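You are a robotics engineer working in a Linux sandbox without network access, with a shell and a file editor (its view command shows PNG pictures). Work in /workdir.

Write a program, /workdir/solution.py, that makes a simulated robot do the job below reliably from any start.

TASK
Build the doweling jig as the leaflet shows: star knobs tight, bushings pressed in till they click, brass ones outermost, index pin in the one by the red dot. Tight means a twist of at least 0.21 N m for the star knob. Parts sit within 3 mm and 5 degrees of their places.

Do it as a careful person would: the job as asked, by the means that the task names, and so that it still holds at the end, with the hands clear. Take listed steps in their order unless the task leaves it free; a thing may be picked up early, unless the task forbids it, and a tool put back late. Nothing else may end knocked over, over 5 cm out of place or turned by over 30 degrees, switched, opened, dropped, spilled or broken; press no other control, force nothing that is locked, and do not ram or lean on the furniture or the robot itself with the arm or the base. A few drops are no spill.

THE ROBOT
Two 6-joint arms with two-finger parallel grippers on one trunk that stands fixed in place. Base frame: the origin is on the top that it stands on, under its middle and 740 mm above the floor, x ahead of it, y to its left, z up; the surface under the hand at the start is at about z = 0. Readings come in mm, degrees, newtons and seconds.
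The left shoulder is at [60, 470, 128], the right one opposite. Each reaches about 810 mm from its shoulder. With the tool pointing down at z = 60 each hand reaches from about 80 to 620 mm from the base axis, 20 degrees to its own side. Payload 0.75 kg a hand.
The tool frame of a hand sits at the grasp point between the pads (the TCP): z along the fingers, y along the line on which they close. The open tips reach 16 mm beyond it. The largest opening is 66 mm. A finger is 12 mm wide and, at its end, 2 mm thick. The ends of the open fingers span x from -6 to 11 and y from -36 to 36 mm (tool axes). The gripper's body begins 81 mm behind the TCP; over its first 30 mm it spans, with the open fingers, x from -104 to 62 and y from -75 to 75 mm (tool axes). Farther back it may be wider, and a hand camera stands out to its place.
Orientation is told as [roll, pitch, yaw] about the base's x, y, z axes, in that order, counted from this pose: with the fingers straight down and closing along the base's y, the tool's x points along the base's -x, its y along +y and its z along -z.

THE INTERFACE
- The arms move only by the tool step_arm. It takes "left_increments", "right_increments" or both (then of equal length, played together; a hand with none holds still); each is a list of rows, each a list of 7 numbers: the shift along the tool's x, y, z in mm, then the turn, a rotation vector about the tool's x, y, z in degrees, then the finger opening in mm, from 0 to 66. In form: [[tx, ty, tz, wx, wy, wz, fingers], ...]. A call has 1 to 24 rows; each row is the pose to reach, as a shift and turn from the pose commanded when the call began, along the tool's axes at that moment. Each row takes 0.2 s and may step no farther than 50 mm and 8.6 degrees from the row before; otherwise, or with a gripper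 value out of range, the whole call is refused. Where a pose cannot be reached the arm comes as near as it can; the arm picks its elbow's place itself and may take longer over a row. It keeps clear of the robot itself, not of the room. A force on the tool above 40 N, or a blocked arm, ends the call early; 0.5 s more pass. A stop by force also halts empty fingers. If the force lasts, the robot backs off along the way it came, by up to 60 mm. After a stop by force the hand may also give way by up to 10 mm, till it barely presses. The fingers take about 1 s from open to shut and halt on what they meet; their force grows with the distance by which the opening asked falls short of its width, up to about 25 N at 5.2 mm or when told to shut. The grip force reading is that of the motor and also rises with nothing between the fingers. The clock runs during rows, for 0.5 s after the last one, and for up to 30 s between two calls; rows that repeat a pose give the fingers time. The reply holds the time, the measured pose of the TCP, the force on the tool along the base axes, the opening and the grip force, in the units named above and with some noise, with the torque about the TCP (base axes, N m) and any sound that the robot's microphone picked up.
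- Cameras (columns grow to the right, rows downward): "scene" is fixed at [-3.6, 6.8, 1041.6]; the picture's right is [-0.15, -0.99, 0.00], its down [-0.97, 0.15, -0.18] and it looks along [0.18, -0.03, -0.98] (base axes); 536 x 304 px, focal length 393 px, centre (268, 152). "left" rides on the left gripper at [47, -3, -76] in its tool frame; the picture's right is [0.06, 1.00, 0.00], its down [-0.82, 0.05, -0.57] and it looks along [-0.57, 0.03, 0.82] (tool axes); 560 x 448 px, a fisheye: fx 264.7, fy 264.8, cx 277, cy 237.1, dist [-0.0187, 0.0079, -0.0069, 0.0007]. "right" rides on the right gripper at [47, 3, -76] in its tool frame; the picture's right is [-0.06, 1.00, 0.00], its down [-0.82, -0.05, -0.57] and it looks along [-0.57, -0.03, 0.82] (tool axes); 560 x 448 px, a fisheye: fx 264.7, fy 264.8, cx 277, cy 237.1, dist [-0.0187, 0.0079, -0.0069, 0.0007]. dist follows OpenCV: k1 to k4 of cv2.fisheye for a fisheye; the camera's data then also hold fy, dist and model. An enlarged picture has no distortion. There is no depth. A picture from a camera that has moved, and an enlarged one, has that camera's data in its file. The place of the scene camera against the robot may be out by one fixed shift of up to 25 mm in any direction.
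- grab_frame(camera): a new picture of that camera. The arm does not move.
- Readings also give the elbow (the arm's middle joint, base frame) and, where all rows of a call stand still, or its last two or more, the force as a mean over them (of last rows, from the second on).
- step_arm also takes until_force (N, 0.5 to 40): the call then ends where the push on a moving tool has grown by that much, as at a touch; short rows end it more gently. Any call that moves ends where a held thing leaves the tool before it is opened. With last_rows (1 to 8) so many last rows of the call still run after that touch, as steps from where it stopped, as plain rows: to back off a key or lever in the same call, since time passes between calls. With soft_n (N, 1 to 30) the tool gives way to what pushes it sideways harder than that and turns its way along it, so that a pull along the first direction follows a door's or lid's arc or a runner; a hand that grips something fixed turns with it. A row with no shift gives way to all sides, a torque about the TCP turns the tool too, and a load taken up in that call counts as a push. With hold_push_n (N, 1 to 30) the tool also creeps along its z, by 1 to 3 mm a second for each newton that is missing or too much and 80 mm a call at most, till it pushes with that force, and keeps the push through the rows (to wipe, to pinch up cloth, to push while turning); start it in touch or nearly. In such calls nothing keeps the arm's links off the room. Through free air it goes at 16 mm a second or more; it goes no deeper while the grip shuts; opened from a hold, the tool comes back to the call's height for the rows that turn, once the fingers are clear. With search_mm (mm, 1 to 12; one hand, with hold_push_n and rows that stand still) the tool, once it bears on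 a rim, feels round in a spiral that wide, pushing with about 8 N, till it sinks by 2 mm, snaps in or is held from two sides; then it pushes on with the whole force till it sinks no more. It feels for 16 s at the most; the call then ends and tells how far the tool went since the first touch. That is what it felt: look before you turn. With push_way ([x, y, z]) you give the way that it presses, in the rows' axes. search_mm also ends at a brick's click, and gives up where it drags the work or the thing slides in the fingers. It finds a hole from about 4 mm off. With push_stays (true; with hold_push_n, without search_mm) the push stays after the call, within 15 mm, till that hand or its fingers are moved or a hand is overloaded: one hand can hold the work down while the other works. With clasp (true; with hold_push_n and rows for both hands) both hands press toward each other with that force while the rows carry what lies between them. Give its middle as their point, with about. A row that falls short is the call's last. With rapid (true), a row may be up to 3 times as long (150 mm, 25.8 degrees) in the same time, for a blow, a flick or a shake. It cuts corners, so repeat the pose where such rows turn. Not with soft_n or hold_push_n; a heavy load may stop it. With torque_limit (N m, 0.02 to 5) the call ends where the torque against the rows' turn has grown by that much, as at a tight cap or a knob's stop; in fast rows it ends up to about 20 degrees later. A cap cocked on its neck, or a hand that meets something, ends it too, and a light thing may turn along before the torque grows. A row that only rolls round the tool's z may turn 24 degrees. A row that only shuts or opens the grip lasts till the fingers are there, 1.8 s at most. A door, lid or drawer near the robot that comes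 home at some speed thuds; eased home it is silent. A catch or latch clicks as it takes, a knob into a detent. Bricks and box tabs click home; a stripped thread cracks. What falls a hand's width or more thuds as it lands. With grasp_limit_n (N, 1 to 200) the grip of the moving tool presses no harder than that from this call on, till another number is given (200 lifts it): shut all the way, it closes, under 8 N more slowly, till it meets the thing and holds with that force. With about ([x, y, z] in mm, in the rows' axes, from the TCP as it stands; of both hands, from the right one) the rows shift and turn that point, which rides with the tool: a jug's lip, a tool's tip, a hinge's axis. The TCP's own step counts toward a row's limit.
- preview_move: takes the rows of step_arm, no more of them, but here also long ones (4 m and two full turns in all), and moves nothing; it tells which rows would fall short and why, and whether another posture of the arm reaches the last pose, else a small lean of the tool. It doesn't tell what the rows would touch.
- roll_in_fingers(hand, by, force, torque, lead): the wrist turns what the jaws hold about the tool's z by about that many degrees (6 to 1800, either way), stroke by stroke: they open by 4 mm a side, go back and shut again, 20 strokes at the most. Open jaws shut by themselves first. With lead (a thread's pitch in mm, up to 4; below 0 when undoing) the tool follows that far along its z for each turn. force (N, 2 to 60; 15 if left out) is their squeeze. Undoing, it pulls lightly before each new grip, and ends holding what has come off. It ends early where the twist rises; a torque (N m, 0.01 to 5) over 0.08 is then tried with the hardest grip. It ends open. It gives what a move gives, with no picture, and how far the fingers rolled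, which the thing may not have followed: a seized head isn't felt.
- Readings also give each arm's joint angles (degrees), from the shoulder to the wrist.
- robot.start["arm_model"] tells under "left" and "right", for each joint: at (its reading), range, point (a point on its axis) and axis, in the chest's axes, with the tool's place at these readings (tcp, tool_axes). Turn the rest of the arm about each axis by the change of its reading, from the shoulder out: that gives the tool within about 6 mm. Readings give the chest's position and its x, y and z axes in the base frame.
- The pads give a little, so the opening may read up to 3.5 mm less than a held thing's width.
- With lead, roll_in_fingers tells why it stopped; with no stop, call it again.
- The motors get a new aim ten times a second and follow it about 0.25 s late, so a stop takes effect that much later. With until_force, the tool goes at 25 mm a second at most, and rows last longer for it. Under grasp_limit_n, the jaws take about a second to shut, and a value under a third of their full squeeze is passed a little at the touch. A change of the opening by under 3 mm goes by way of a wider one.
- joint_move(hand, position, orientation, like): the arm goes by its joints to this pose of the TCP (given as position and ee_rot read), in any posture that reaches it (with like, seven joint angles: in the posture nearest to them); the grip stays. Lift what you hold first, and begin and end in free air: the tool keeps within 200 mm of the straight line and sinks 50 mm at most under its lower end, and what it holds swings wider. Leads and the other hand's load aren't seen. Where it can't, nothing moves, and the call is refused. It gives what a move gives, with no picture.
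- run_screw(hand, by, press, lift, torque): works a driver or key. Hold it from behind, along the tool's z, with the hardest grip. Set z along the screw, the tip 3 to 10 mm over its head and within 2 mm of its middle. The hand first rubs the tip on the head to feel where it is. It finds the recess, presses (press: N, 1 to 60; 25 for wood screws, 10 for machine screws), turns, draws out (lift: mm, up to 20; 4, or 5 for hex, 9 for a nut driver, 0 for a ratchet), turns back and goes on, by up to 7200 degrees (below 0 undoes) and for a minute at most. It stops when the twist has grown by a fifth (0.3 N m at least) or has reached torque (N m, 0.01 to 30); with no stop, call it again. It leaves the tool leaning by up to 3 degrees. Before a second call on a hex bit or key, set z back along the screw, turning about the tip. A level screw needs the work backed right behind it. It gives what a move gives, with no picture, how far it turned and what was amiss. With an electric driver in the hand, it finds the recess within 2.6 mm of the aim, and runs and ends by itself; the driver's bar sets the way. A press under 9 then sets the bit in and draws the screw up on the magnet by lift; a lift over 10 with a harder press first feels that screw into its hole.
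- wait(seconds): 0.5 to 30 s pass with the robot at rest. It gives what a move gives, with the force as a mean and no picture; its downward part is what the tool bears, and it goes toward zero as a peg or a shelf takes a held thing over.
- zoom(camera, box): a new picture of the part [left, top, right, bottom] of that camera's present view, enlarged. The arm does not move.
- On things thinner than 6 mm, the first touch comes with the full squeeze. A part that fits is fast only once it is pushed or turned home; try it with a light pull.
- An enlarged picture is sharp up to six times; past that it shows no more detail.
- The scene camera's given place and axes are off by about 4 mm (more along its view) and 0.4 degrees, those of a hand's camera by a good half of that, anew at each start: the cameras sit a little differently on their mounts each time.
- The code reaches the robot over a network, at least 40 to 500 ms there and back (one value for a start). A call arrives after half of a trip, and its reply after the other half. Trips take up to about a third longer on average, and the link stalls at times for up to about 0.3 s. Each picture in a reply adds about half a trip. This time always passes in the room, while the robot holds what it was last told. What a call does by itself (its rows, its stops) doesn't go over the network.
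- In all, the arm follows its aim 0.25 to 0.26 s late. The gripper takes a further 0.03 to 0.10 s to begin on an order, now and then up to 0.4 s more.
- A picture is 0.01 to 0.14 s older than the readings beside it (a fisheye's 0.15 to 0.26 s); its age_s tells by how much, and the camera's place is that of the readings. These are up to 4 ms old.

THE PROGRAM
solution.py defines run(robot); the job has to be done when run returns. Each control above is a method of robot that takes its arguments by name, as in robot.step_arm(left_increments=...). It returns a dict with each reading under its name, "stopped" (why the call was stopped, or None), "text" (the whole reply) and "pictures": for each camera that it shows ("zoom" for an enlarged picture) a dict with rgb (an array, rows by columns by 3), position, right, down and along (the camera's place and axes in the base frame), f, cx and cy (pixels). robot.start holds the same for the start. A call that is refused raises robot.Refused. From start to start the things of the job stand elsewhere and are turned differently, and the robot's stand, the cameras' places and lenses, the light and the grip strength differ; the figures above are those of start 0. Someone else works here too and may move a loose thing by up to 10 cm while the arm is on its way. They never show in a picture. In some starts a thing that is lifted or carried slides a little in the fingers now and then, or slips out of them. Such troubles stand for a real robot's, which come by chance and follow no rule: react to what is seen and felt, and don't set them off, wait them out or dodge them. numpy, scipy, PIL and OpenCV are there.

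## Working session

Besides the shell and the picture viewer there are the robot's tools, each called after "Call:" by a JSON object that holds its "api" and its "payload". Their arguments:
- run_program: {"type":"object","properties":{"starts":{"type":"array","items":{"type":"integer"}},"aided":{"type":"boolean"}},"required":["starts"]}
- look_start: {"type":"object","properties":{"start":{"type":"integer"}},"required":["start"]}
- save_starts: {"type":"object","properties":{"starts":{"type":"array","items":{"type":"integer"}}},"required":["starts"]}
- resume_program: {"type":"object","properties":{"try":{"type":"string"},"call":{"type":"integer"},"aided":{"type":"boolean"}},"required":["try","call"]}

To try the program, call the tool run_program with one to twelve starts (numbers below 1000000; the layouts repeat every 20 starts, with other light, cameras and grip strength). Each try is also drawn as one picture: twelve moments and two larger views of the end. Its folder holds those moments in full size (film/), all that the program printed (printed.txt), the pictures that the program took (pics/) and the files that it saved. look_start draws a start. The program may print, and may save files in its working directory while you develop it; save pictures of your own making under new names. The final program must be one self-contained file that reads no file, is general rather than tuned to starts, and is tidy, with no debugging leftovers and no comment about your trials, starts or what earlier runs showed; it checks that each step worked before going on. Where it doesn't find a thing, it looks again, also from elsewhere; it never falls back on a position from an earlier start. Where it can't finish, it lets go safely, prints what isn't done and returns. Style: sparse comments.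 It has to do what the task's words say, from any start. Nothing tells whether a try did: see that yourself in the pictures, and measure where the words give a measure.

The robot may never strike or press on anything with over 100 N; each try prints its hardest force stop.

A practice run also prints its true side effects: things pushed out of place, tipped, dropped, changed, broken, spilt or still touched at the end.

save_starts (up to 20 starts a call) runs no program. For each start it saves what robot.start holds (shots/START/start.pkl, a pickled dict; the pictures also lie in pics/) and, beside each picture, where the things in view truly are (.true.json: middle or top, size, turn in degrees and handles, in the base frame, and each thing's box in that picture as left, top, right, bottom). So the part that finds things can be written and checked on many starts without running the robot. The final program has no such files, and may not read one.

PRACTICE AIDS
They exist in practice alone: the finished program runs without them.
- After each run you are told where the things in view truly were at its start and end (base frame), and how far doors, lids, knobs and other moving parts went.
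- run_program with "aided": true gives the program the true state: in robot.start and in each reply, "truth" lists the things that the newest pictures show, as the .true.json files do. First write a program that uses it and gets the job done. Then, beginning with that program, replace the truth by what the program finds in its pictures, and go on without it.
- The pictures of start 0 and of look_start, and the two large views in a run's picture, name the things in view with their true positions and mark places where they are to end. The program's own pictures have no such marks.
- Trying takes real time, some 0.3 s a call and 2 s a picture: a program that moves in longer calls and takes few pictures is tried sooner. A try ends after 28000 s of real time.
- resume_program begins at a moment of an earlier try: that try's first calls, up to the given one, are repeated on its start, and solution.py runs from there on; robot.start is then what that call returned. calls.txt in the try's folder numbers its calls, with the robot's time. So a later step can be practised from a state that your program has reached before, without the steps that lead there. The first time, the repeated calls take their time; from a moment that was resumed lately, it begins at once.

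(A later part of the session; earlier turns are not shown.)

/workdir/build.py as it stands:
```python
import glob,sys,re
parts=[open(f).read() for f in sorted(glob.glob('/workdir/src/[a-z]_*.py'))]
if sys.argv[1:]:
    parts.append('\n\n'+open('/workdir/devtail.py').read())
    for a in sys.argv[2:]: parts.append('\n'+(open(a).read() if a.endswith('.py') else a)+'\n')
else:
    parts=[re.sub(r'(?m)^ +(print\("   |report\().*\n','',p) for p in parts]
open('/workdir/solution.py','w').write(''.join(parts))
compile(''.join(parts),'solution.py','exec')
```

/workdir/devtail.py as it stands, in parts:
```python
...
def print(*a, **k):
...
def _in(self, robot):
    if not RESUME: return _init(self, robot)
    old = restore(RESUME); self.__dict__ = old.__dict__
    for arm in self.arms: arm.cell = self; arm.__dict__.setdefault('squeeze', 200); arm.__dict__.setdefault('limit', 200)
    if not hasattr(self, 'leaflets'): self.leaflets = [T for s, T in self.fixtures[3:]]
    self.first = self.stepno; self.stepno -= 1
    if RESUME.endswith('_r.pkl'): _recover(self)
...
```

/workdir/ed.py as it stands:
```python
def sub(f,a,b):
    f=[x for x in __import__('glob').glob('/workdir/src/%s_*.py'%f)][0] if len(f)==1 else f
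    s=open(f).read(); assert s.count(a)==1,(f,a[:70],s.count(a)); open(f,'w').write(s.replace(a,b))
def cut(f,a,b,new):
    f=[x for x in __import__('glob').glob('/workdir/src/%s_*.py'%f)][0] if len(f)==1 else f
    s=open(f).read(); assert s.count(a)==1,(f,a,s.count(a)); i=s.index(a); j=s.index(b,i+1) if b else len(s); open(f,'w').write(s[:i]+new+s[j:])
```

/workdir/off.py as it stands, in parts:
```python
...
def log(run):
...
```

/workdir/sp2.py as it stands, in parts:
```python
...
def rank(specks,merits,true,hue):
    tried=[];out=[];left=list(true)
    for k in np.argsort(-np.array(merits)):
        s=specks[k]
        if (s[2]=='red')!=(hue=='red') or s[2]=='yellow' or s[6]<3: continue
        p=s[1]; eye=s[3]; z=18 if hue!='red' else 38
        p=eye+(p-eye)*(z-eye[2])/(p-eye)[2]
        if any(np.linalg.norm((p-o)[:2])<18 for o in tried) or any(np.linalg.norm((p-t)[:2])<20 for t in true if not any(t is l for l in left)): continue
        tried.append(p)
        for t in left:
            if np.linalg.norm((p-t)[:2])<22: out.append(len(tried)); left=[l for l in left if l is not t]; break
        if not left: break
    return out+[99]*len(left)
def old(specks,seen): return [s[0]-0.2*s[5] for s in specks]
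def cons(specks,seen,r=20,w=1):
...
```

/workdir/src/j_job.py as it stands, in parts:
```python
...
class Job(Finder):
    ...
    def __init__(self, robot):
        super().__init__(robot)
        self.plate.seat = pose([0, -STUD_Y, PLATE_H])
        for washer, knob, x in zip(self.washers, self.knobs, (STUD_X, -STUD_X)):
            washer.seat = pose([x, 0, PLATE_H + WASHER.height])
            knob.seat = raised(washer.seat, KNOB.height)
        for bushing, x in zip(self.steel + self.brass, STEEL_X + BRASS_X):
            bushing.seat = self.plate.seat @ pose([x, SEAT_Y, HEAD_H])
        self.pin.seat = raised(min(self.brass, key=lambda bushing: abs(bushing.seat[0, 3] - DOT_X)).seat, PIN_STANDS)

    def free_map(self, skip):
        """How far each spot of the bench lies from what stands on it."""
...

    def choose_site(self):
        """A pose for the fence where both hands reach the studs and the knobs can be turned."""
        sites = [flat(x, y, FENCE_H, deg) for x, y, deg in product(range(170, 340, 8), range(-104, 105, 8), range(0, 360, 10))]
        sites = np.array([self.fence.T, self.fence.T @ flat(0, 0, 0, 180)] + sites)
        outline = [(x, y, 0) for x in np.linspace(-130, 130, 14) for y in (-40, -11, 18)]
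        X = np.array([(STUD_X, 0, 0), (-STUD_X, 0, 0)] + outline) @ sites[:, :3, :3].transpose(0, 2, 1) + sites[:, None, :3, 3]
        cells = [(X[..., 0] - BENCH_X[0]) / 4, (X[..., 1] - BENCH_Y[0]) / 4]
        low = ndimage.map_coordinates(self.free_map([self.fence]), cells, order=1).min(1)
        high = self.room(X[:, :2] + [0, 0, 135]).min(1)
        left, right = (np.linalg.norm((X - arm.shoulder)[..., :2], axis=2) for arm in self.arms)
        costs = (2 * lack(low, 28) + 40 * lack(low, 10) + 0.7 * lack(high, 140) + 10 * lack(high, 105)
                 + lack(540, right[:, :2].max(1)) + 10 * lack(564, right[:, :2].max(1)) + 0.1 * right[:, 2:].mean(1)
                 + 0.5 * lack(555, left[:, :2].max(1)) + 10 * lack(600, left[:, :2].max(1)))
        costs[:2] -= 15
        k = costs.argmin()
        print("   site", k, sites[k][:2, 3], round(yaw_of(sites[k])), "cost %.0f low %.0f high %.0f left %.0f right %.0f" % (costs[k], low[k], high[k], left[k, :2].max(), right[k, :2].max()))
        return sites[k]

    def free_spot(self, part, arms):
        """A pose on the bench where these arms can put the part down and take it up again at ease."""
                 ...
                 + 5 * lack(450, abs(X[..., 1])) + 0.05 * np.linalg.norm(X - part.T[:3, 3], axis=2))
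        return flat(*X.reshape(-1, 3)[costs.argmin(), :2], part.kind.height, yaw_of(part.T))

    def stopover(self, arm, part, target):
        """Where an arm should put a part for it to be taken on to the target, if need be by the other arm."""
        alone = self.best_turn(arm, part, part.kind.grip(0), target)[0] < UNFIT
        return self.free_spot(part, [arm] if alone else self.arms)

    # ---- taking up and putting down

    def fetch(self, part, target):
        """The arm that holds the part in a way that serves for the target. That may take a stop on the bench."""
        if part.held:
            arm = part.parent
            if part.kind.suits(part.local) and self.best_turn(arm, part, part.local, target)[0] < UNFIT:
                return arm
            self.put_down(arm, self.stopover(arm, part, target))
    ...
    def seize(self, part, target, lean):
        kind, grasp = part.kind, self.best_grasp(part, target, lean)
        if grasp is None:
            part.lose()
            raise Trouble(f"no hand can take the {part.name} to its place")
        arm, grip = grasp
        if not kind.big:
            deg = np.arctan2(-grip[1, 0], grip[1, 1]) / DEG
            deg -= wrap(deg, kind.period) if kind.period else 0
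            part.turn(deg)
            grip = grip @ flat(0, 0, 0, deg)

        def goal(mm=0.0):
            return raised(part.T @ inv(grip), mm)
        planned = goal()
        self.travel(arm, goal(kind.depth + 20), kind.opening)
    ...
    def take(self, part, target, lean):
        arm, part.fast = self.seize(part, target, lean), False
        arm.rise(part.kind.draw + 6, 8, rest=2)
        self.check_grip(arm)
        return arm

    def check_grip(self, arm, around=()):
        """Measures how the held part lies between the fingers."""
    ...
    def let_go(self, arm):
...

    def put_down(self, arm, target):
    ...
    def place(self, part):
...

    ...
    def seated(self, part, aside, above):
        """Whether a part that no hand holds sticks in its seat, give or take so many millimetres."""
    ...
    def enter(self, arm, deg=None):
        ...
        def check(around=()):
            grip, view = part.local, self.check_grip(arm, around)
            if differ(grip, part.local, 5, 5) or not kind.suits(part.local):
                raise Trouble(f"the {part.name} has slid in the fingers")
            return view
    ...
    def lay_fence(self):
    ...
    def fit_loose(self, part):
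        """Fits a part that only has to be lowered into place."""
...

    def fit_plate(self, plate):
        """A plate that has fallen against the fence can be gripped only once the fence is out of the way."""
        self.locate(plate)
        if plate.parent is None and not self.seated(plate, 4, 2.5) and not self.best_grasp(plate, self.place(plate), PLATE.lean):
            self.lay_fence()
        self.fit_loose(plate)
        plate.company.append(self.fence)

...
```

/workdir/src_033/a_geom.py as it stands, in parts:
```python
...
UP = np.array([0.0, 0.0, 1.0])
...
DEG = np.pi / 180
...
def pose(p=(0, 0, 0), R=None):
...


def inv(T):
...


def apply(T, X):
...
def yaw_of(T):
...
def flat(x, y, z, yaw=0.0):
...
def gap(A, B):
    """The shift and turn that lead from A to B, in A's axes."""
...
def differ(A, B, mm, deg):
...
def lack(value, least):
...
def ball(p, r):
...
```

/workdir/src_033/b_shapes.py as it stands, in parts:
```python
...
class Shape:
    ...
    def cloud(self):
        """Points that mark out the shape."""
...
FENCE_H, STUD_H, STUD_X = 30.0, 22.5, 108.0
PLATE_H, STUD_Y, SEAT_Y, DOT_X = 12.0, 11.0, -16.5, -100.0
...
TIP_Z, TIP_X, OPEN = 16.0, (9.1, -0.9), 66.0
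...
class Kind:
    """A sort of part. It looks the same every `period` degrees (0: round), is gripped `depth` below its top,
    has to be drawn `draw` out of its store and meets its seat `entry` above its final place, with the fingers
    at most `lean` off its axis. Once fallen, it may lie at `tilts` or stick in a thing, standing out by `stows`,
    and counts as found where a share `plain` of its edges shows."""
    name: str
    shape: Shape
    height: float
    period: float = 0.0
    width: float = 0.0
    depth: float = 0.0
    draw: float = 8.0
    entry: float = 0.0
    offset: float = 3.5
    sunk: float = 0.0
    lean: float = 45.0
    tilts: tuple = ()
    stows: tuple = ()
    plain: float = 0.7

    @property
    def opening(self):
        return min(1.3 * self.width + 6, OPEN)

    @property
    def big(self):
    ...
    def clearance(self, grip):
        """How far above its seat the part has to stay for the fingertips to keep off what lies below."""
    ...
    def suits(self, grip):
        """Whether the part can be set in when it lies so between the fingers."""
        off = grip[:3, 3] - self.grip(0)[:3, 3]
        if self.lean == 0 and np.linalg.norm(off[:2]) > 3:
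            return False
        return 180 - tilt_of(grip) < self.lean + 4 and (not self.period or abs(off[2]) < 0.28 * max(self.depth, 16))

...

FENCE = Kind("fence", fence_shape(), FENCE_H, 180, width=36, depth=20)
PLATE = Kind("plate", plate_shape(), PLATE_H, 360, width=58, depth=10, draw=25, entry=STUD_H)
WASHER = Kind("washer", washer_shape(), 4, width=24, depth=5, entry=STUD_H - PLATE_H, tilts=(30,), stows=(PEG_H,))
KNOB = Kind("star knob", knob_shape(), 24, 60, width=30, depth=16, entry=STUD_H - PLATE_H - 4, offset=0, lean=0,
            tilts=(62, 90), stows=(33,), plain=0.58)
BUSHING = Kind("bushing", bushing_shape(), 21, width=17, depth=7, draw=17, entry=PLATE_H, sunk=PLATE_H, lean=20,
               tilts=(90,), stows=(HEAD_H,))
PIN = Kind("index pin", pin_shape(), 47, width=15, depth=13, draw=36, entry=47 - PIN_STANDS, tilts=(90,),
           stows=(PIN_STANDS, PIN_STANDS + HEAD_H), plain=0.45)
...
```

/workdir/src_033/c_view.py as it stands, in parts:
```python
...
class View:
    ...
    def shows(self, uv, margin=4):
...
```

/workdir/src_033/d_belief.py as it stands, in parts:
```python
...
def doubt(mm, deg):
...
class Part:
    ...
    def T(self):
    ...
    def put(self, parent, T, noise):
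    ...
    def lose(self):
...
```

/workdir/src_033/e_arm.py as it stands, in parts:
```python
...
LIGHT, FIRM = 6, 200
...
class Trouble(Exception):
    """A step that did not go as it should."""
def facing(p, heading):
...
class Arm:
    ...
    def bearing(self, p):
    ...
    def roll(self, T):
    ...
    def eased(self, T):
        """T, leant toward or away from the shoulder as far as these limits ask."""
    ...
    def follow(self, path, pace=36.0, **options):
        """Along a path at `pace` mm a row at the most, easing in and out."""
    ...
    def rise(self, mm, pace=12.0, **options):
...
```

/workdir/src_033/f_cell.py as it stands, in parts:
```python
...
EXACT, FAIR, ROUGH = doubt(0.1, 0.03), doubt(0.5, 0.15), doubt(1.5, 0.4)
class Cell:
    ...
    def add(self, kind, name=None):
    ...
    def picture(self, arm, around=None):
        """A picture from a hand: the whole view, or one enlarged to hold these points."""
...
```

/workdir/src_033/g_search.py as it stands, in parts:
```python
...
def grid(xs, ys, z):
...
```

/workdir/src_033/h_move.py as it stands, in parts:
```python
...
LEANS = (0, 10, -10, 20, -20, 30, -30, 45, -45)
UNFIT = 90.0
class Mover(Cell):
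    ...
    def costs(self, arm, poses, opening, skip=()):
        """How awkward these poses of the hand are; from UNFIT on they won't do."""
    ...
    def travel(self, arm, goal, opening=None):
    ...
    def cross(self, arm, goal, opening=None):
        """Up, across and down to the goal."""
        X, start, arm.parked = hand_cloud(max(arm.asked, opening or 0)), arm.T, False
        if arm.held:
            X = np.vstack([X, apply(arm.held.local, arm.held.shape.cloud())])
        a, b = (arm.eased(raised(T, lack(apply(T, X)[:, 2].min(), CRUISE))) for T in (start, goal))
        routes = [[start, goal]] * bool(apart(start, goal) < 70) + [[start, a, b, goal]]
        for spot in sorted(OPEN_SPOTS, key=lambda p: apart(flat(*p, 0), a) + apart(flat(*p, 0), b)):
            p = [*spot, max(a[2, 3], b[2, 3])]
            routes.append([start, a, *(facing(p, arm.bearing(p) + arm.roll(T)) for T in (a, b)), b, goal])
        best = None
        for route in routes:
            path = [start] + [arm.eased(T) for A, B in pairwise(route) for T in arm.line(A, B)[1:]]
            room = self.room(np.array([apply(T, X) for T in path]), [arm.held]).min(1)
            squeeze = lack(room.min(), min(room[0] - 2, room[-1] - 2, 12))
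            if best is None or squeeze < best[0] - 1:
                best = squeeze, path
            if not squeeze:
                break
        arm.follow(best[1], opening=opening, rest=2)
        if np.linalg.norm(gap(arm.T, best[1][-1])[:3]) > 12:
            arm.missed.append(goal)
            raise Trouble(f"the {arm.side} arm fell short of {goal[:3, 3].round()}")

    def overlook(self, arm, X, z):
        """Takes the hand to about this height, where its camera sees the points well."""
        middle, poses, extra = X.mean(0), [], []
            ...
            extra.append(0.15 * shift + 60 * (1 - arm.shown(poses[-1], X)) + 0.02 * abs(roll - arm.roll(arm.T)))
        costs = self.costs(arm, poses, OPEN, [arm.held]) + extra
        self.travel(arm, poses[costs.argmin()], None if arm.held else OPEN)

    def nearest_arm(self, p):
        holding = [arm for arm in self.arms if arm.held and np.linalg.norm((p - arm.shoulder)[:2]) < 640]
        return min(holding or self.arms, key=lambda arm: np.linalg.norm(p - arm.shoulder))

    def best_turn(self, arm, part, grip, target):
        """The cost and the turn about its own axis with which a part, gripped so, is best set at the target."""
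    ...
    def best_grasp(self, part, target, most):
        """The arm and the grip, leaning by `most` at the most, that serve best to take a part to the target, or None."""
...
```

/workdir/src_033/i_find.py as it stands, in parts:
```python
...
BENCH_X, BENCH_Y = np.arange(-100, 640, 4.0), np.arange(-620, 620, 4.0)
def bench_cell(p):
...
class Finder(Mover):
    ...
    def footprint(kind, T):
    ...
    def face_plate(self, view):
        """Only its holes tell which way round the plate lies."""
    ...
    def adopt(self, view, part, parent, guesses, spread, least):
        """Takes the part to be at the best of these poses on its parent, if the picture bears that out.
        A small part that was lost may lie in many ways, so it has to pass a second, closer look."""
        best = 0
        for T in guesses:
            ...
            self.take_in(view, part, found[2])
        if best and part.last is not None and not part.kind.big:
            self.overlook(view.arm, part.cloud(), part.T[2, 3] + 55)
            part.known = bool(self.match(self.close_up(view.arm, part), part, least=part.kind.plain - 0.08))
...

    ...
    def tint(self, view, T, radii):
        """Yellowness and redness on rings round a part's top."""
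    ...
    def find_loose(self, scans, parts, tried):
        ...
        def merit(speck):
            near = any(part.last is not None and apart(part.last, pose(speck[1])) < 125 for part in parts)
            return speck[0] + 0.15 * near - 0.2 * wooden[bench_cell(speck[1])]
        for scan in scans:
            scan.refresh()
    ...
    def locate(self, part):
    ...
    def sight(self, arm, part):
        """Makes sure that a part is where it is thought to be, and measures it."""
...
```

View /workdir/view/a.png

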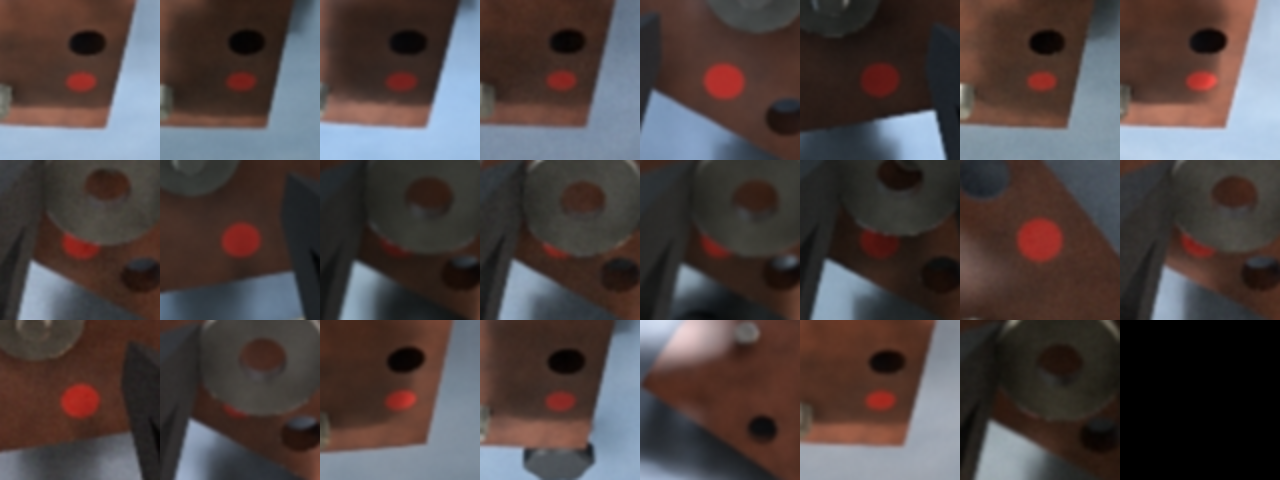

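```bash
cd /workdir && cat > e14.py <<'E'
from ed import *
# specks by consensus
sub('i','''            return speck[0] + 0.15 * near - 0.2 * wooden[bench_cell(speck[1])]
''','''            alike = [score for score, p, hue, _ in specks if hue == speck[2] and np.linalg.norm(p - speck[1]) < 20]
            return sum(alike) + 0.3 * speck[0] + len(alike) * (0.2 * near - 0.2 * wooden[bench_cell(speck[1])])
''')
sub('i','''                tried.append(p)
                self.overlook(arm, ball(p, 30), 150)
                view = self.picture(arm, np.vstack([ball(apply(T, kind.mark), 42) for T in guesses]))
                self.adopt(view, part, None, guesses, doubt([9, 9, 0.5], [2.5, 2.5, 8]), 0.55 if part.last is None else kind.plain)
''','''                tried.append(p)
                if self.overlook(arm, ball(p, 30), 150):
                    view = self.picture(arm, np.vstack([ball(apply(T, kind.mark), 42) for T in guesses]))
                    least = 0.55 if part.last is None else kind.plain
                    self.adopt(view, part, None, guesses, doubt([9, 9, 0.5], [2.5, 2.5, 8]), least)
''')
sub('i','''        A small part that was lost may lie in many ways, so it has to pass a second, closer look."""''',
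'''        A small part that shows poorly, or was lost and may lie in many ways, has to pass a second, closer look."""''')
sub('i','''        if best and part.last is not None and not part.kind.big:
''','''        if best and not part.kind.big and (part.last is not None or (parent is None and found[2].quality < 0.66)):
''')
sub('h','''        """Takes the hand to about this height, where its camera sees the points well."""''',
'''        """Takes the hand to about this height, where its camera sees the points well, if there is room for it."""''')
sub('h','''        costs = self.costs(arm, poses, OPEN, [arm.held]) + extra
        self.travel(arm, poses[costs.argmin()], None if arm.held else OPEN)
''','''        costs = self.costs(arm, poses, OPEN, [arm.held])
        print("   overlook cost %.0f" % costs.min()) if costs.min() > 40 else 0
        if costs.min() < UNFIT:
            self.travel(arm, poses[np.where(costs < UNFIT, costs + extra, np.inf).argmin()], None if arm.held else OPEN)
        return costs.min() < UNFIT
''')
sub('h','''            squeeze = lack(room.min(), min(room[0] - 2, room[-1] - 2, 12))
            if best is None or squeeze < best[0] - 1:
                best = squeeze, path
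            if not squeeze:
                break
        arm.follow(best[1], opening=opening, rest=2)
        if np.linalg.norm(gap(arm.T, best[1][-1])[:3]) > 12:
''','''            squeeze = lack(room.min(), min(room[0] - 2, room[-1] - 2, 12))
            if best is None or squeeze < best[0] - 1:
                best = squeeze, path, room
            if not squeeze:
                break
        _, path, room = best
        print("   cross room", room[0], room.min(), room[-1]) if room.min() < min(room[0], 0) else 0
        if room.min() > min(room[0], 0) - 8:
            arm.follow(path, opening=opening, rest=2)
        if np.linalg.norm(gap(arm.T, path[-1])[:3]) > 12:
''')
# deeper grip on the plate
sub('b','''    at most `lean` off its axis. Once fallen,''','''    at most `lean` off its axis and slid up it by `give`. Once fallen,''')
sub('b','''    lean: float = 45.0
''','''    lean: float = 45.0
    give: float = np.inf
''')
sub('b','''(not self.period or abs(off[2]) < 0.28 * max(self.depth, 16))''','''abs(off[2]) < self.give''')
sub('b','''180, width=36, depth=20)''','''180, width=36, depth=20, give=10)''')
sub('b','''width=58, depth=10, draw=25, entry=STUD_H)''','''width=58, depth=14, draw=25, entry=STUD_H, give=8.5)''')
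sub('b','''offset=0, lean=0,
            tilts''','''offset=0, lean=0,
            give=4.5, tilts''')
sub('j','differ(grip, part.local, 5, 5)','differ(grip, part.local, 8, 5)')
# seize split in two
sub('j','''        kind, grasp = part.kind, self.best_grasp(part, target, lean)
        if grasp is None:
            part.lose()
            raise Trouble(f"no hand can take the {part.name} to its place")
        arm, grip = grasp
        if not kind.big:
''','''        grasp = self.best_grasp(part, target, lean)
        if grasp is None:
            part.lose()
            raise Trouble(f"no hand can take the {part.name} to its place")
        return self.close_on(part, *grasp)

    def close_on(self, part, arm, grip):
        kind = part.kind
        if not kind.big:
''')
sub('j','''    def fit_plate(self, plate):
        """A plate that has fallen against the fence can be gripped only once the fence is out of the way."""
        self.locate(plate)
        if plate.parent is None and not self.seated(plate, 4, 2.5) and not self.best_grasp(plate, self.place(plate), PLATE.lean):
            self.lay_fence()
        self.fit_loose(plate)
''','''    def shows_dot(self, plate):
        """Whether the plate lies with its red dot up. Glare may hide that from one place."""
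        dot = pose([DOT_X, SEAT_Y, 0])
        for mm in (100, 160, 70):
            p = (plate.T @ dot)[:3, 3]
            arm = self.nearest_arm(p)
            self.overlook(arm, np.vstack([ball(p, 20), apply(plate.T, ball([DOT_X / 3, 0, 0], 30))]), p[2] + mm)
            view = self.sight(arm, plate)
            self.face_plate(view)
            inner, outer = (np.median(self.tint(view, plate.T @ dot, [r])[1]) for r in (2.5, 8))
            print("   dot %.2f %.2f" % (inner, outer))
            if inner > outer + 0.1:
                return True
        return False

    def turn_over(self, plate):
        """Stands the plate on end, letting it swivel between the fingers, and lays it down the other way."""
        arm = self.nearest_arm(plate.T[:3, 3])
        p = self.free_spot(plate, [arm])[:3, 3]
        spot = flat(*p, arm.bearing(p))
        self.put_down(self.take(plate, spot, max(LEANS)), spot)
        start = facing(apply(plate.T, [-118, 0, TIP_Z + 1.3 - PLATE_H]), yaw_of(plate.T))
        arc = [(np.sin(deg * DEG), np.cos(deg * DEG)) for deg in range(0, 91, 10)]
        shifts = ([(245 * (1 - c), 0, 245 * s) for s, c in arc] + [(x, 0, 248) for x in np.linspace(210, 0, 7)]
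                  + [(245 * s, 0, 238 * c) for s, c in arc])
        path = [arm.eased(pose(plate.T[:3, :3] @ shift) @ start) for shift in shifts]
        print("   turn costs", self.costs(arm, path, OPEN, [plate]).round())
        if self.costs(arm, path, OPEN, [plate]).max() >= UNFIT:
            self.clutter |= self.footprint(PLATE, spot)
            raise Trouble("there is no room to turn the plate over")
        self.close_on(plate, arm, inv(start) @ plate.T)
        arm.squeeze = LIGHT
        with suppress(Trouble):
            arm.follow(path, 14, touching=True)
        arm.squeeze = FIRM
        self.let_go(arm)
        plate.put(None, spot, EXACT)
        plate.lose()
        arm.rise(60)

    def fit_plate(self, plate):
        """A plate that has fallen against the fence can be gripped only once the fence is out of the way."""
        self.locate(plate)
        if plate.parent is None and not self.seated(plate, 4, 2.5) and not self.best_grasp(plate, self.place(plate), PLATE.lean):
            self.lay_fence()
        if not plate.held and not self.shows_dot(plate):
            self.turn_over(plate)
            raise Trouble("the plate lay upside down")
        self.fit_loose(plate)
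''')
E
python e14.py && sed -n 125,135p src/b_shapes.py; ls runs/034_start202/ck_*; sed -n 108,116p runs/034_start202/calls.txt | cut -c1-100
```

```text
@dataclass(eq=False)
class Kind:
    """A sort of part. It looks the same every `period` degrees (0: round), is gripped `depth` below its top,
    has to be drawn `draw` out of its store and meets its seat `entry` above its final place, with the fingers
    at most `lean` off its axis and slid up it by `give`. Once fallen, it may lie at `tilts` or stick in a thing, standing out by `stows`,
    and counts as found where a share `plain` of its edges shows."""
    name: str
    shape: Shape
    height: float
    period: float = 0.0
runs/034_start202/ck_0.pkl
runs/034_start202/ck_104_r.pkl
runs/034_start202/ck_126_r.pkl
runs/034_start202/ck_129_r.pkl
runs/034_start202/ck_155.pkl
runs/034_start202/ck_157_r.pkl
runs/034_start202/ck_285_r.pkl
runs/034_start202/ck_42.pkl
runs/034_start202/ck_420_r.pkl
runs/034_start202/ck_545_r.pkl
runs/034_start202/ck_58.pkl
runs/034_start202/ck_60_r.pkl
runs/034_start202/ck_670_r.pkl
runs/034_start202/ck_79_r.pkl
runs/034_start202/ck_800_r.pkl
runs/034_start202/ck_83_r.pkl
runs/034_start202/ck_924_r.pkl
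108 211.3 s step_arm
109 211.4 s zoom
110 214.6 s step_arm
111 214.7 s grab_frame
112 219.6 s step_arm
113 219.8 s grab_frame
114 221.6 s step_arm
115 224.2 s step_arm
116 225.4 s step_arm
```

```bash
cd /workdir && python - <<'E'
from ed import *
sub('b','''    """A sort of part. It looks the same every `period` degrees (0: round), is gripped `depth` below its top,
    has to be drawn `draw` out of its store and meets its seat `entry` above its final place, with the fingers
    at most `lean` off its axis and slid up it by `give`. Once fallen, it may lie at `tilts` or stick in a thing, standing out by `stows`,
    and counts as found where a share `plain` of its edges shows."""''','''    """A sort of part. It looks the same every `period` degrees (0: round), is gripped `depth` below its top,
    give or take `give`, has to be drawn `draw` out of its store and meets its seat `entry` above its final place,
    with the fingers at most `lean` off its axis. Once fallen, it may lie at `tilts` or stick in a thing,
    standing out by `stows`, and counts as found where a share `plain` of its edges shows."""''')
E
python build.py dev RESUME="'/workdir/runs/034_start202/ck_104_r.pkl'" UNTIL=3
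```

```text
(no output)
```

Call:
{"api": "resume_program", "payload": {"try": "034_start202", "call": 104, "aided": true}}

```text
start 202: the program ran to its end; ended at 346 s after 78 calls; force stops 0; side effects: none; picture: runs/035_start202/film.png
truly, at the start (base frame, mm): beech jig fence middle [272.0, 52.0, 26.0], turned -90.0 degrees; drilled jig plate middle [365.0, 222.0, 14.0], turned -100.0 degrees; index pin middle [434.0, -247.0, 24.0], turned 72.0 degrees; thick washer middle [240.0, 305.0, 24.0], turned -90.0 degrees; thick washer middle [240.0, 255.0, 24.0], turned -90.0 degrees; brass drill bushing middle [302.0, -167.0, 35.0], turned -88.0 degrees; steel drill bushing middle [250.0, -169.0, 35.0], turned -88.0 degrees; steel drill bushing middle [256.0, -319.0, 35.0], turned -88.0 degrees; steel drill bushing middle [304.0, -217.0, 35.0], turned -88.0 degrees; steel drill bushing middle [254.0, -269.0, 35.0], turned -88.0 degrees; brass drill bushing middle [252.0, -219.0, 35.0], turned -88.0 degrees; star knob middle [190.0, -95.0, 12.0], turned -148.0 degrees; star knob middle [50.0, -180.0, 12.0], turned -82.0 degrees; bushing block middle [279.0, -243.0, 18.0], turned -88.0 degrees; leaflet middle [560.0, 102.0, 133.0], turned -88.0 degrees
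truly, at the end (base frame, mm): beech jig fence middle [245.0, 30.0, 26.0], turned -20.0 degrees; drilled jig plate middle [241.0, 20.0, 36.0], turned 160.0 degrees; index pin middle [434.0, -247.0, 24.0], turned 72.0 degrees; thick washer middle [240.0, 305.0, 24.0], turned -90.0 degrees; thick washer middle [240.0, 255.0, 24.0], turned -90.0 degrees; brass drill bushing middle [302.0, -167.0, 35.0], turned -88.0 degrees; steel drill bushing middle [250.0, -169.0, 35.0], turned -88.0 degrees; steel drill bushing middle [256.0, -319.0, 35.0], turned -88.0 degrees; steel drill bushing middle [304.0, -217.0, 35.0], turned -88.0 degrees; steel drill bushing middle [254.0, -269.0, 35.0], turned -88.0 degrees; brass drill bushing middle [252.0, -219.0, 35.0], turned -88.0 degrees; star knob middle [190.0, -95.0, 12.0], turned -148.0 degrees; star knob middle [50.0, -180.0, 12.0], turned -82.0 degrees; bushing block middle [279.0, -243.0, 18.0], turned -88.0 degrees; leaflet middle [563.0, 102.0, 133.0], turned -88.0 degrees
#136 Trying again: there is no room to turn the plate over.
#155 Trying again: the right arm stopped in row 5 (right hand): the arm was blocked (upper arm on something outside); the commanded pose is now the measured one.
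#164 Trying again: the plate has slid in the fingers.
#181 Stopped: dev stop. Not done: washer, washer, star knob, star knob, steel bushing, steel bushing, steel bushing, steel bushing, brass bushing, brass bushing, index pin.
#182 sim 346 s real 153 s cpu 13 s
```

```bash
cd /workdir && cut -c1-200 runs/035_start202/detail.txt | awk '/trial/{n++; if(n>2) next} !/trial/{n=0} 1'; python - <<'E'
from off import *
L=log('035_start202')
for i,(n,k,e) in enumerate(L):
    if 'left_position' in e and 30<i<56: print(i+104,n,list(k)[:1],e['t'],e['left_position'],e['right_position'],e['right_ee_rot'],e['right_elbow'],e['right_joint angles'])
E
```

```text
 == step 2 fit_plate call 107 t 207
  #109 trial plate q0.48 n132 s8 b8
  #109 trial plate q0.53 n115 s15 b9
  #115 match plate ok  q0.93 n231 s5 b71 [1.1 0.7 0.7]
  #115 trial plate q0.93 n231 s0 b71
  #115 trial plate q0.54 n231 s0 b30
   dot 0.12 0.12
  #117 match plate ok  q0.95 n207 s1 b68 [ 0.1 -0.2  0.1]
  #117 trial plate q0.95 n207 s0 b68
  #117 trial plate q0.54 n207 s0 b28
   dot 0.12 0.11
  #119 match plate ok  q0.94 n232 s1 b68 [-0.2 -0.   0.3]
  #119 trial plate q0.94 n232 s0 b68
  #119 trial plate q0.65 n208 s0 b31
   dot 0.12 0.11
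  #121 match plate ok  q1.00 n235 s2 b71 [0.6 0.5 0.3]
  #121 trial plate q1.00 n235 s0 b71
  #121 trial plate q0.69 n246 s0 b41
  #128 match plate ok  q1.00 n265 s0 b83 [0.2 0.4 0.3] grip [3.9 0.2 6.8] tilt 0.2
  #131 match plate ok  q0.51 n264 s12 b44 / q0.98 n263 s2 b79 [-0.  -0.  -3.7] grip [ 3.9  0.1 10.5] tilt 0.1
  #136 match plate ok  q1.00 n226 s3 b68 [ 0.1  0.1 -1.3]
   turn costs [  0.   0.   0.   0.   0.   0.   0. 151. 257. 331. 275. 185.   0.   0.   0.   0.   0.   0.   0.   0.   0. 141. 216. 277. 322. 350. 359.]
Trying again: there is no room to turn the plate over.
  #140 match plate ok  q0.94 n241 s0 b80 [ 0.1 -0.2  0.1]
  #140 trial plate q0.94 n241 s0 b80
  #140 trial plate q0.62 n241 s0 b42
   dot 0.09 0.09
  #142 match plate ok  q0.93 n194 s0 b63 [-0.1  0.1 -0.2]
  #142 trial plate q0.93 n194 s0 b63
  #142 trial plate q0.55 n194 s0 b29
   dot 0.09 0.09
  #144 match plate ok  q0.94 n262 s0 b88 [-0.  -0.1 -0.1]
  #144 trial plate q0.94 n262 s0 b88
  #144 trial plate q0.63 n262 s0 b47
   dot 0.10 0.09
  #146 match plate ok  q1.00 n240 s1 b71 [-0.1  0.2  0.2]
  #146 trial plate q1.00 n239 s0 b71
  #146 trial plate q0.66 n249 s0 b40
  #152 match plate ok  q0.99 n271 s0 b85 [-0.2  0.3 -0.1] grip [3.2 0.2 4.1] tilt 0.5
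  #154 match plate ok  q0.35 n274 s10 b38 / q0.98 n262 s9 b98 [ 0.8  2.  -0.8] grip [0.9 0.1 4.8] tilt 19.7
  #155 step_arm STOP: stopped in row 5 (right hand): the arm was blocked (upper arm on something outside); the commanded pose is now the measu
Trying again: the right arm stopped in row 5 (right hand): the arm was blocked (upper arm on something outside); the commanded pose is now the measured one.
   stud view [90. 80. -0.] shown 1.00 cost 64
  #160 match fence ok  q0.77 n213 s24 b45 / q0.83 n206 s2 b50 [ 0.8  4.1 -0. ]
   stud view [60. 80. -0.] shown 0.92 cost 80
  #162 match fence ok  q0.80 n153 s1 b35 / q0.79 n153 s0 b34 [ 0.1 -0.2 -0.1]
  #164 match plate ok  q0.34 n267 s1 b39 / q0.98 n264 s3 b116 [-0.4  0.1  3.3] grip [0.2 0.1 1.5] tilt 27.8
Trying again: the plate has slid in the fingers.
   stud view [ 90.  80. -40.] shown 0.92 cost 93
  #168 match fence ok  q0.78 n151 s1 b38 / q0.88 n150 s1 b44 [ 0.1 -0.  -0.4]
   stud view [60. 80. -0.] shown 0.75 cost 97
  #170 match fence ok  q0.82 n115 s0 b20 / q0.86 n118 s0 b22 [-0.  -0.1 -0. ]
  #172 match plate ok  q0.99 n264 s0 b119 [0. 0. 0.] grip [0.2 0.1 1.5] tilt 27.8
  #174 match plate ok  q0.99 n264 s0 b118 [ 0. -0. -0.] grip [0.2 0.1 1.5] tilt 27.8
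  #175 aimed [-0.3  0.4  6.9] [-0.6  0.2  0.4] F [ 0.6  8.5 -4. ] w 57.7
  #176 dipped [-0.6 -0.2 -0.1] [ 0.   0.1 -0. ] F [-1.  -4.4  1.1] w 57.7
  #177 wiggled [-1.2 -3.4 -7.3] [ 1.  -0.  -0.3] F [ -2.9 -13.2  -2.2] w 57.7
  #178 down [-0.2  0.3 -2.8] [0.1 0.1 0.1] F [0.9 6.  1.1] w 57.7
  #181 match plate ok  q0.98 n221 s1 b69 [-0.2  0.   0.2]
   height 0.0
Stopped: dev stop. Not done: washer, washer, star knob, star knob, steel bushing, steel bushing, steel bushing, steel bushing, brass bushing, brass bushing, index pin.
sim 346 s real 153 s cpu 13 s
135 step_arm ['right_increments'] 266.4 [298.1, 415.1, 214.9] [456.5, -416.4, 62.6] [4.8, 2.2, 5.9] [200.9, -457.0, 399.0] [5.3, 16.3, 0.0, 101.0, 5.3, 65.1, -2.9]
137 wait ['seconds'] 267.7 [298.1, 415.1, 214.9] [456.8, -416.4, 63.1] [4.8, 2.2, 5.9] [200.9, -457.0, 399.0] [5.3, 16.2, 0.0, 101.0, 5.3, 65.1, -2.9]
138 step_arm ['right_increments'] 269.7 [298.1, 415.1, 215.0] [458.4, -415.3, 93.1] [5.3, 2.2, 6.2] [191.0, -457.8, 404.0] [5.2, 14.2, 0.0, 97.8, 5.6, 70.4, -2.9]
139 step_arm ['right_increments'] 271.5 [298.1, 415.1, 215.0] [407.6, -430.7, 113.2] [4.6, 2.3, 5.1] [139.2, -465.1, 423.1] [3.9, 3.8, 0.0, 108.0, 4.8, 70.8, -2.9]
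141 step_arm ['right_increments'] 273.8 [298.1, 415.1, 215.1] [405.5, -431.2, 173.6] [4.7, 2.4, 5.7] [120.8, -466.0, 428.0] [3.7, 0.4, 0.0, 100.2, 4.7, 82.1, -2.7]
143 step_arm ['right_increments'] 276.1 [298.1, 415.1, 215.1] [406.1, -432.3, 83.7] [4.1, 2.5, 4.6] [150.2, -464.1, 420.0] [3.9, 5.9, 0.0, 111.3, 4.5, 65.4, -2.7]
145 step_arm ['right_increments'] 279.5 [298.1, 415.1, 215.1] [455.3, -418.5, 52.1] [4.0, 2.6, 5.3] [205.0, -455.9, 397.2] [5.4, 17.2, 0.0, 101.9, 4.5, 63.6, -2.0]
147 step_arm ['right_increments'] 281.7 [298.1, 415.1, 215.2] [456.6, -419.0, 22.2] [3.8, 1.9, 5.6] [217.1, -455.2, 389.9] [5.4, 19.9, 0.0, 104.3, 4.5, 57.9, -2.6]
148 step_arm ['right_increments'] 284.2 [298.0, 415.1, 215.2] [455.8, -418.7, 22.2] [4.0, 2.2, 5.2] [217.9, -455.0, 389.9] [5.4, 19.9, 0.0, 104.2, 4.7, 58.1, -2.3]
149 step_arm ['right_increments'] 285.6 [298.0, 415.2, 215.2] [454.5, -419.0, 17.2] [3.9, 3.0, 5.2] [221.2, -454.9, 388.0] [5.4, 20.7, 0.0, 104.2, 4.6, 58.2, -2.3]
150 step_arm ['right_increments'] 287.5 [298.0, 415.2, 215.2] [454.3, -419.2, 17.2] [3.9, 3.0, 5.2] [221.2, -454.9, 388.0] [5.4, 20.7, 0.0, 104.2, 4.6, 58.3, -2.3]
151 step_arm ['right_increments'] 289.7 [297.7, 415.3, 215.3] [453.4, -419.1, 47.6] [4.1, 3.3, 5.8] [207.0, -455.9, 395.9] [5.4, 17.7, 0.0, 102.1, 4.5, 63.6, -2.5]
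153 step_arm ['right_increments'] 294.0 [297.7, 415.3, 215.3] [128.9, -274.9, 63.7] [3.4, 2.7, 67.9] [47.9, -499.1, 432.2] [67.4, -17.1, 0.0, 141.5, 3.9, 58.5, -2.6]
155 step_arm ['right_increments'] 296.1 [297.7, 415.3, 215.3] [136.4, -269.6, 57.3] [2.1, -7.8, 67.8] [37.9, -523.1, 428.0] [67.2, -22.0, 0.0, 147.3, 2.9, 47.0, -2.7]
156 wait ['seconds'] 297.1 [297.7, 415.3, 215.3] [136.3, -269.5, 57.4] [2.1, -7.7, 67.8] [37.9, -523.1, 428.0] [67.1, -22.0, 0.0, 147.3, 2.9, 47.1, -2.7]
157 step_arm ['right_increments'] 299.1 [297.7, 415.3, 215.3] [131.9, -270.6, 87.4] [3.4, 2.2, 69.2] [42.9, -510.1, 430.9] [67.1, -19.4, 0.0, 138.1, 3.7, 63.7, -3.8]
158 step_arm ['right_increments'] 303.9 [297.7, 415.3, 215.4] [202.3, -9.0, 142.9] [1.9, 4.7, 40.6] [123.1, -286.1, 364.0] [71.2, 28.2, 0.0, 66.1, 4.0, 88.9, 30.5]
159 step_arm ['right_increments'] 308.3 [297.7, 415.3, 215.4] [188.3, 105.9, 53.7] [5.5, -14.7, -21.8] [96.0, -190.9, 247.0] [82.6, 55.9, 0.0, 34.3, -15.6, 88.1, 103.9]
```

```bash
cd /workdir && grep -n -A8 "def cloud" src/b_shapes.py; grep -n "free_spot\|free_map\|stopover" src/*.py *.py | grep -v "^solution\|^e[0-9]" | cut -c1-160
```

```text
69:    def cloud(self):
70-        """Points that mark out the shape."""
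71-        rims = [c + r * yawed(a)[0] for c, r, _, _ in self.loops for a in range(0, 360, 60 if r > 7 else 120)]
72-        feet = [(*c, z0) for c, _, z0, _ in self.drums]
73-        edges = [p for a, b in self.lines for p in np.linspace(a, b, int(np.linalg.norm(np.subtract(a, b)) / 22) + 1)]
74-        return np.array(rims + feet + edges)
75-
76-    def hides(self, eye, X, slack=0.15):
77-        """Which of the points X lie behind this shape's solids."""
src/j_job.py:26:    def free_map(self, skip):
src/j_job.py:38:        low = ndimage.map_coordinates(self.free_map([self.fence]), cells, order=1).min(1)
src/j_job.py:49:    def free_spot(self, part, arms):
src/j_job.py:54:        costs = (5 * lack(self.free_map([part]), need) + lack(self.room(X + [0, 0, 120], [part]), 140)
src/j_job.py:59:    def stopover(self, arm, part, target):
src/j_job.py:62:        return self.free_spot(part, [arm] if alone else self.arms)
src/j_job.py:72:            self.put_down(arm, self.stopover(arm, part, target))
src/j_job.py:75:            spot = self.stopover(self.nearest_arm(part.T[:3, 3]), part, target)
src/j_job.py:146:            p = self.free_spot(part, [arm])[:3, 3] + (TIP_Z - part.kind.depth) * UP
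src/j_job.py:353:        p = self.free_spot(plate, [arm])[:3, 3]
```

```bash
cd /workdir && cat > e15.py <<'E'
from ed import *
cut('j','    def free_map(self, skip):','    def choose_site(self):','''    def margins(self, part, sites):
        """How far the part's outline would keep from the things on the bench at each of these sites."""
        taken = self.clutter | np.any([self.room(grid(BENCH_X, BENCH_Y, z), [part]) < 2 for z in (6, 18, 35)], 0)
        outline = np.unique((part.shape.cloud() * [1, 1, 0]).round(), axis=0)
        if part is self.fence:
            outline = np.vstack([outline, apply(self.plate.seat, PLATE.shape.cloud()[::2])])
        X = outline @ sites[:, :3, :3].transpose(0, 2, 1) + sites[:, None, :3, 3]
        cells = [(X[..., 0] - BENCH_X[0]) / 4, (X[..., 1] - BENCH_Y[0]) / 4]
        return 4 * ndimage.map_coordinates(ndimage.distance_transform_edt(~taken), cells, order=1).min(1)

''')
E
sed -n 26,62p src/j_job.py >/dev/null; cat ed.py; python - <<'E'
from off import *
for k in (PLATE,FENCE,KNOB,PIN,WASHER,BUSHING): print(k.name,len(k.shape.cloud()),len(np.unique((k.shape.cloud()*[1,1,0]).round(),axis=0)))
E
```

```text
def sub(f,a,b):
    f=[x for x in __import__('glob').glob('/workdir/src/%s_*.py'%f)][0] if len(f)==1 else f
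    s=open(f).read(); assert s.count(a)==1,(f,a[:70],s.count(a)); open(f,'w').write(s.replace(a,b))
def cut(f,a,b,new):
    f=[x for x in __import__('glob').glob('/workdir/src/%s_*.py'%f)][0] if len(f)==1 else f
    s=open(f).read(); assert s.count(a)==1,(f,a,s.count(a)); i=s.index(a); j=s.index(b,i+1) if b else len(s); open(f,'w').write(s[:i]+new+s[j:])
plate 91 53
fence 86 34
star knob 21 13
index pin 29 16
washer 23 10
bushing 34 13
```

```bash
cd /workdir && cat > e15.py <<'E'
from ed import *
cut('j','    def free_map(self, skip):','    def choose_site(self):','''    def margin(self, part, X):
        """How far each row of points keeps from the other things on the bench."""
        taken = self.clutter | np.any([self.room(grid(BENCH_X, BENCH_Y, z), [part]) < 2 for z in (6, 18, 35)], 0)
        cells = [(X[..., 0] - BENCH_X[0]) / 4, (X[..., 1] - BENCH_Y[0]) / 4]
        return 4 * ndimage.map_coordinates(ndimage.distance_transform_edt(~taken), cells, order=1).min(1)

''')
cut('j','        X = np.array([(STUD_X, 0, 0), (-STUD_X, 0, 0)] + outline)','        left, right = (np','''        X = np.array([apply(site, [(STUD_X, 0, 0), (-STUD_X, 0, 0), *outline]) for site in sites])
        low, high = self.margin(self.fence, X), self.room(X[:, :2] + [0, 0, 135]).min(1)
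''')
cut('j','    def free_spot(self, part, arms):','    # ---- taking up and putting down','''    def free_spots(self, part, arms):
        """Poses on the bench, best first, where these arms can put the part down and take it up again at ease."""
        turns, step = (range(0, 360, 15), 20) if part.kind.big else ([yaw_of(part.T)], 10)
        places = product(range(0, 520, step), range(-440, 441, step), turns)
        spots = np.array([flat(x, y, part.kind.height, deg) for x, y, deg in places])
        p, outline = spots[:, :3, 3], part.shape.cloud()
        reach = np.array([np.linalg.norm((p - arm.shoulder)[:, :2], axis=1) for arm in arms])
        costs = (5 * lack(self.margin(part, np.array([apply(spot, outline) for spot in spots])), 35)
                 + lack(self.room(p + 100 * UP, [part]), 140) + 0.05 * np.linalg.norm(p - part.T[:3, 3], axis=1)
                 + (lack(reach, 290) + lack(480, reach) + 5 * lack(560, reach)).sum(0))
        return spots[np.argsort(costs)[:400]]

    def stopover(self, arm, part, target):
        """Where an arm should put a part for it to be taken on to the target, if need be by the other arm."""
        alone = self.best_turn(arm, part, part.kind.grip(0), target)[0] < UNFIT
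        spots = self.free_spots(part, [arm] if alone else self.arms)
        return next((spot for spot in spots if not part.held or self.best_turn(arm, part, part.local, spot)[0] < UNFIT), spots[0])

''')
sub('j','''            p = self.free_spot(part, [arm])[:3, 3] + (TIP_Z - part.kind.depth) * UP
            low = arm.eased(facing(p, arm.bearing(p) + arm.roll(arm.T)))
''','''            spot = self.free_spots(part, [arm])[0]
            ways = [arm.eased(spot @ flat(0, 0, 0, deg) @ inv(part.kind.grip(0))) for deg in (0, 180)]
            low = ways[self.costs(arm, ways, OPEN, [part]).argmin()]
''')
sub('j','''        self.check_grip(arm)
        low = part.kind.clearance(part.local)
        for mm, pace''','''        grip = part.local
        self.check_grip(arm)
        if differ(grip, part.local, 8, 5):
            raise Trouble(f"the {part.name} has slid in the fingers")
        low = part.kind.clearance(part.local)
        for mm, pace''')
cut('j','    def turn_over(self, plate):','    def fit_plate(self, plate):','''    def turn_over(self, plate):
        """Stands the plate on end, letting it swivel between the fingers, and lays it down the other way."""
        arc = [(np.sin(deg * DEG), np.cos(deg * DEG)) for deg in range(0, 91, 10)]
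        shifts = ([(245 * (1 - c), 0, 245 * s) for s, c in arc] + [(x, 0, 248) for x in (160, 80, 0)]
                  + [(245 * s, 0, 238 * c) for s, c in arc])
        way = [facing(np.add(shift, [-118, 0, TIP_Z + 1.3 - PLATE_H]), 0) for shift in shifts]
        for arm, spot in ((arm, spot) for arm in self.arms for spot in self.free_spots(plate, [arm])):
            if self.costs(arm, spot @ way, OPEN, [plate]).max() < 25:
                break
        else:
            raise Trouble("there is no room to turn the plate over")
        print("   turn at", arm.side, spot[:3, 3], yaw_of(spot))
        self.put_down(self.fetch(plate, spot), spot)
        self.close_on(plate, arm, inv(way[0]))
        arm.squeeze = LIGHT
        with suppress(Trouble):
            arm.follow(plate.T @ way, 14, touching=True)
        arm.squeeze = FIRM
        self.let_go(arm)
        plate.put(None, spot, EXACT)
        plate.lose()
        arm.rise(60)

''')
sub('j','''        if not plate.held and not self.shows_dot(plate):
''','''        if not plate.held:
            self.dot_up = self.shows_dot(plate)
        if not self.dot_up:
''')
sub('j','''        super().__init__(robot)
        self.plate.seat = pose''','''        super().__init__(robot)
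        self.dot_up = False
        self.plate.seat = pose''')
E
python e15.py && grep -n "def apply" -A4 src/a_geom.py && python build.py dev RESUME="'/workdir/runs/034_start202/ck_104_r.pkl'" UNTIL=3
```

```text
30:def apply(T, X):
31-    return np.asarray(X, float) @ T[:3, :3].T + T[:3, 3]
32-
33-
34-def turn(v):
```

Call:
{"api": "resume_program", "payload": {"try": "034_start202", "call": 104, "aided": true}}

```text
start 202: the program ran to its end; ended at 206 s after 2 calls; force stops 0; side effects: dj plate is still touched; picture: runs/036_start202/film.png
truly, at the start (base frame, mm): beech jig fence middle [272.0, 52.0, 26.0], turned -90.0 degrees; drilled jig plate middle [365.0, 222.0, 14.0], turned -100.0 degrees; index pin middle [434.0, -247.0, 24.0], turned 72.0 degrees; thick washer middle [240.0, 305.0, 24.0], turned -90.0 degrees; thick washer middle [240.0, 255.0, 24.0], turned -90.0 degrees; brass drill bushing middle [302.0, -167.0, 35.0], turned -88.0 degrees; steel drill bushing middle [250.0, -169.0, 35.0], turned -88.0 degrees; steel drill bushing middle [256.0, -319.0, 35.0], turned -88.0 degrees; steel drill bushing middle [304.0, -217.0, 35.0], turned -88.0 degrees; steel drill bushing middle [254.0, -269.0, 35.0], turned -88.0 degrees; brass drill bushing middle [252.0, -219.0, 35.0], turned -88.0 degrees; star knob middle [190.0, -95.0, 12.0], turned -148.0 degrees; star knob middle [50.0, -180.0, 12.0], turned -82.0 degrees; bushing block middle [279.0, -243.0, 18.0], turned -88.0 degrees; leaflet middle [560.0, 102.0, 133.0], turned -88.0 degrees
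truly, at the end (base frame, mm): beech jig fence middle [244.0, 28.0, 26.0], turned -20.0 degrees; drilled jig plate middle [241.0, 19.0, 76.0], turned -20.0 degrees; index pin middle [434.0, -247.0, 24.0], turned 72.0 degrees; thick washer middle [240.0, 305.0, 24.0], turned -90.0 degrees; thick washer middle [240.0, 255.0, 24.0], turned -90.0 degrees; brass drill bushing middle [302.0, -167.0, 35.0], turned -88.0 degrees; steel drill bushing middle [250.0, -169.0, 35.0], turned -88.0 degrees; steel drill bushing middle [256.0, -319.0, 35.0], turned -88.0 degrees; steel drill bushing middle [304.0, -217.0, 35.0], turned -88.0 degrees; steel drill bushing middle [254.0, -269.0, 35.0], turned -88.0 degrees; brass drill bushing middle [252.0, -219.0, 35.0], turned -88.0 degrees; star knob middle [190.0, -95.0, 12.0], turned -148.0 degrees; star knob middle [50.0, -180.0, 12.0], turned -82.0 degrees; bushing block middle [279.0, -243.0, 18.0], turned -88.0 degrees; leaflet middle [563.0, 102.0, 133.0], turned -88.0 degrees
#106 Traceback (most recent call last):
  File "solution.py", line 2286, in run
    _run(TAP)
    ~~~~^^^^^
  File "solution.py", line 2176, in run
    job.persist(*steps[0][1:])
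    ~~~~~~~~~~~^^^^^^^^^^^^^^^
  File "solution.py", line 2266, in _ps
    r = _persist(self, step, *a)
  File "solution.py", line 2148, in persist
    return step(*arguments)
  File "solution.py", line 1978, in fit_plate
    if not self.dot_up:
           ^^^^^^^^^^^
AttributeError: 'Job' object has no attribute 'dot_up'

#106 sim 206 s real 2 s cpu 0 s
```

```bash
cd /workdir && python - <<'E'
from off import *
for run,sl in (('034_start202',slice(102,109)),('035_start202',slice(0,5)),('036_start202',slice(0,4))):
    for n,k,e in log(run)[sl]:
        if 'left_position' in e: print(run,n,e['t'],e['left_position'],e['left_gripper_width'],e['left_grip_force'],e['text'].partition('heard:')[2][:60])
E
sed -i "s/    self.first = self.stepno; self.stepno -= 1/    self.first = self.stepno; self.stepno -= 1; self.__dict__.setdefault('dot_up', True)/" devtail.py; python build.py dev RESUME="'/workdir/runs/034_start202/ck_104_r.pkl'" UNTIL=3
```

```text
034_start202 step_arm 200.2 [247.8, 23.4, 114.0] 57.7 27.8 
034_start202 step_arm 202.0 [247.9, 22.3, 91.4] 1.2 0.1 
034_start202 wait 203.1 [247.9, 22.2, 91.7] 0.0 21.6 
034_start202 step_arm 205.1 [248.2, 21.9, 93.4] 65.4 0.0 
034_start202 step_arm 207.0 [248.9, 21.5, 122.1] 65.4 0.1 
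034_start202 step_arm 211.3 [230.9, 3.4, 190.6] 65.4 0.2 
035_start202 start 202.0 [248.0, 22.2, 91.3] 1.2 0.1 
035_start202 wait 203.1 [248.0, 22.1, 91.6] 0.0 20.9 
035_start202 step_arm 205.0 [248.3, 21.6, 94.1] 65.4 0.1 
035_start202 step_arm 207.0 [249.2, 20.9, 122.4] 65.4 0.2 
035_start202 step_arm 211.3 [231.3, 3.6, 190.4] 65.4 0.1 
036_start202 start 202.4 [248.2, 21.4, 82.2] 57.7 27.6 
036_start202 wait 203.5 [248.2, 21.5, 81.9] 57.7 28.1 
036_start202 step_arm 205.5 [248.0, 23.8, 92.3] 57.7 28.2 
```

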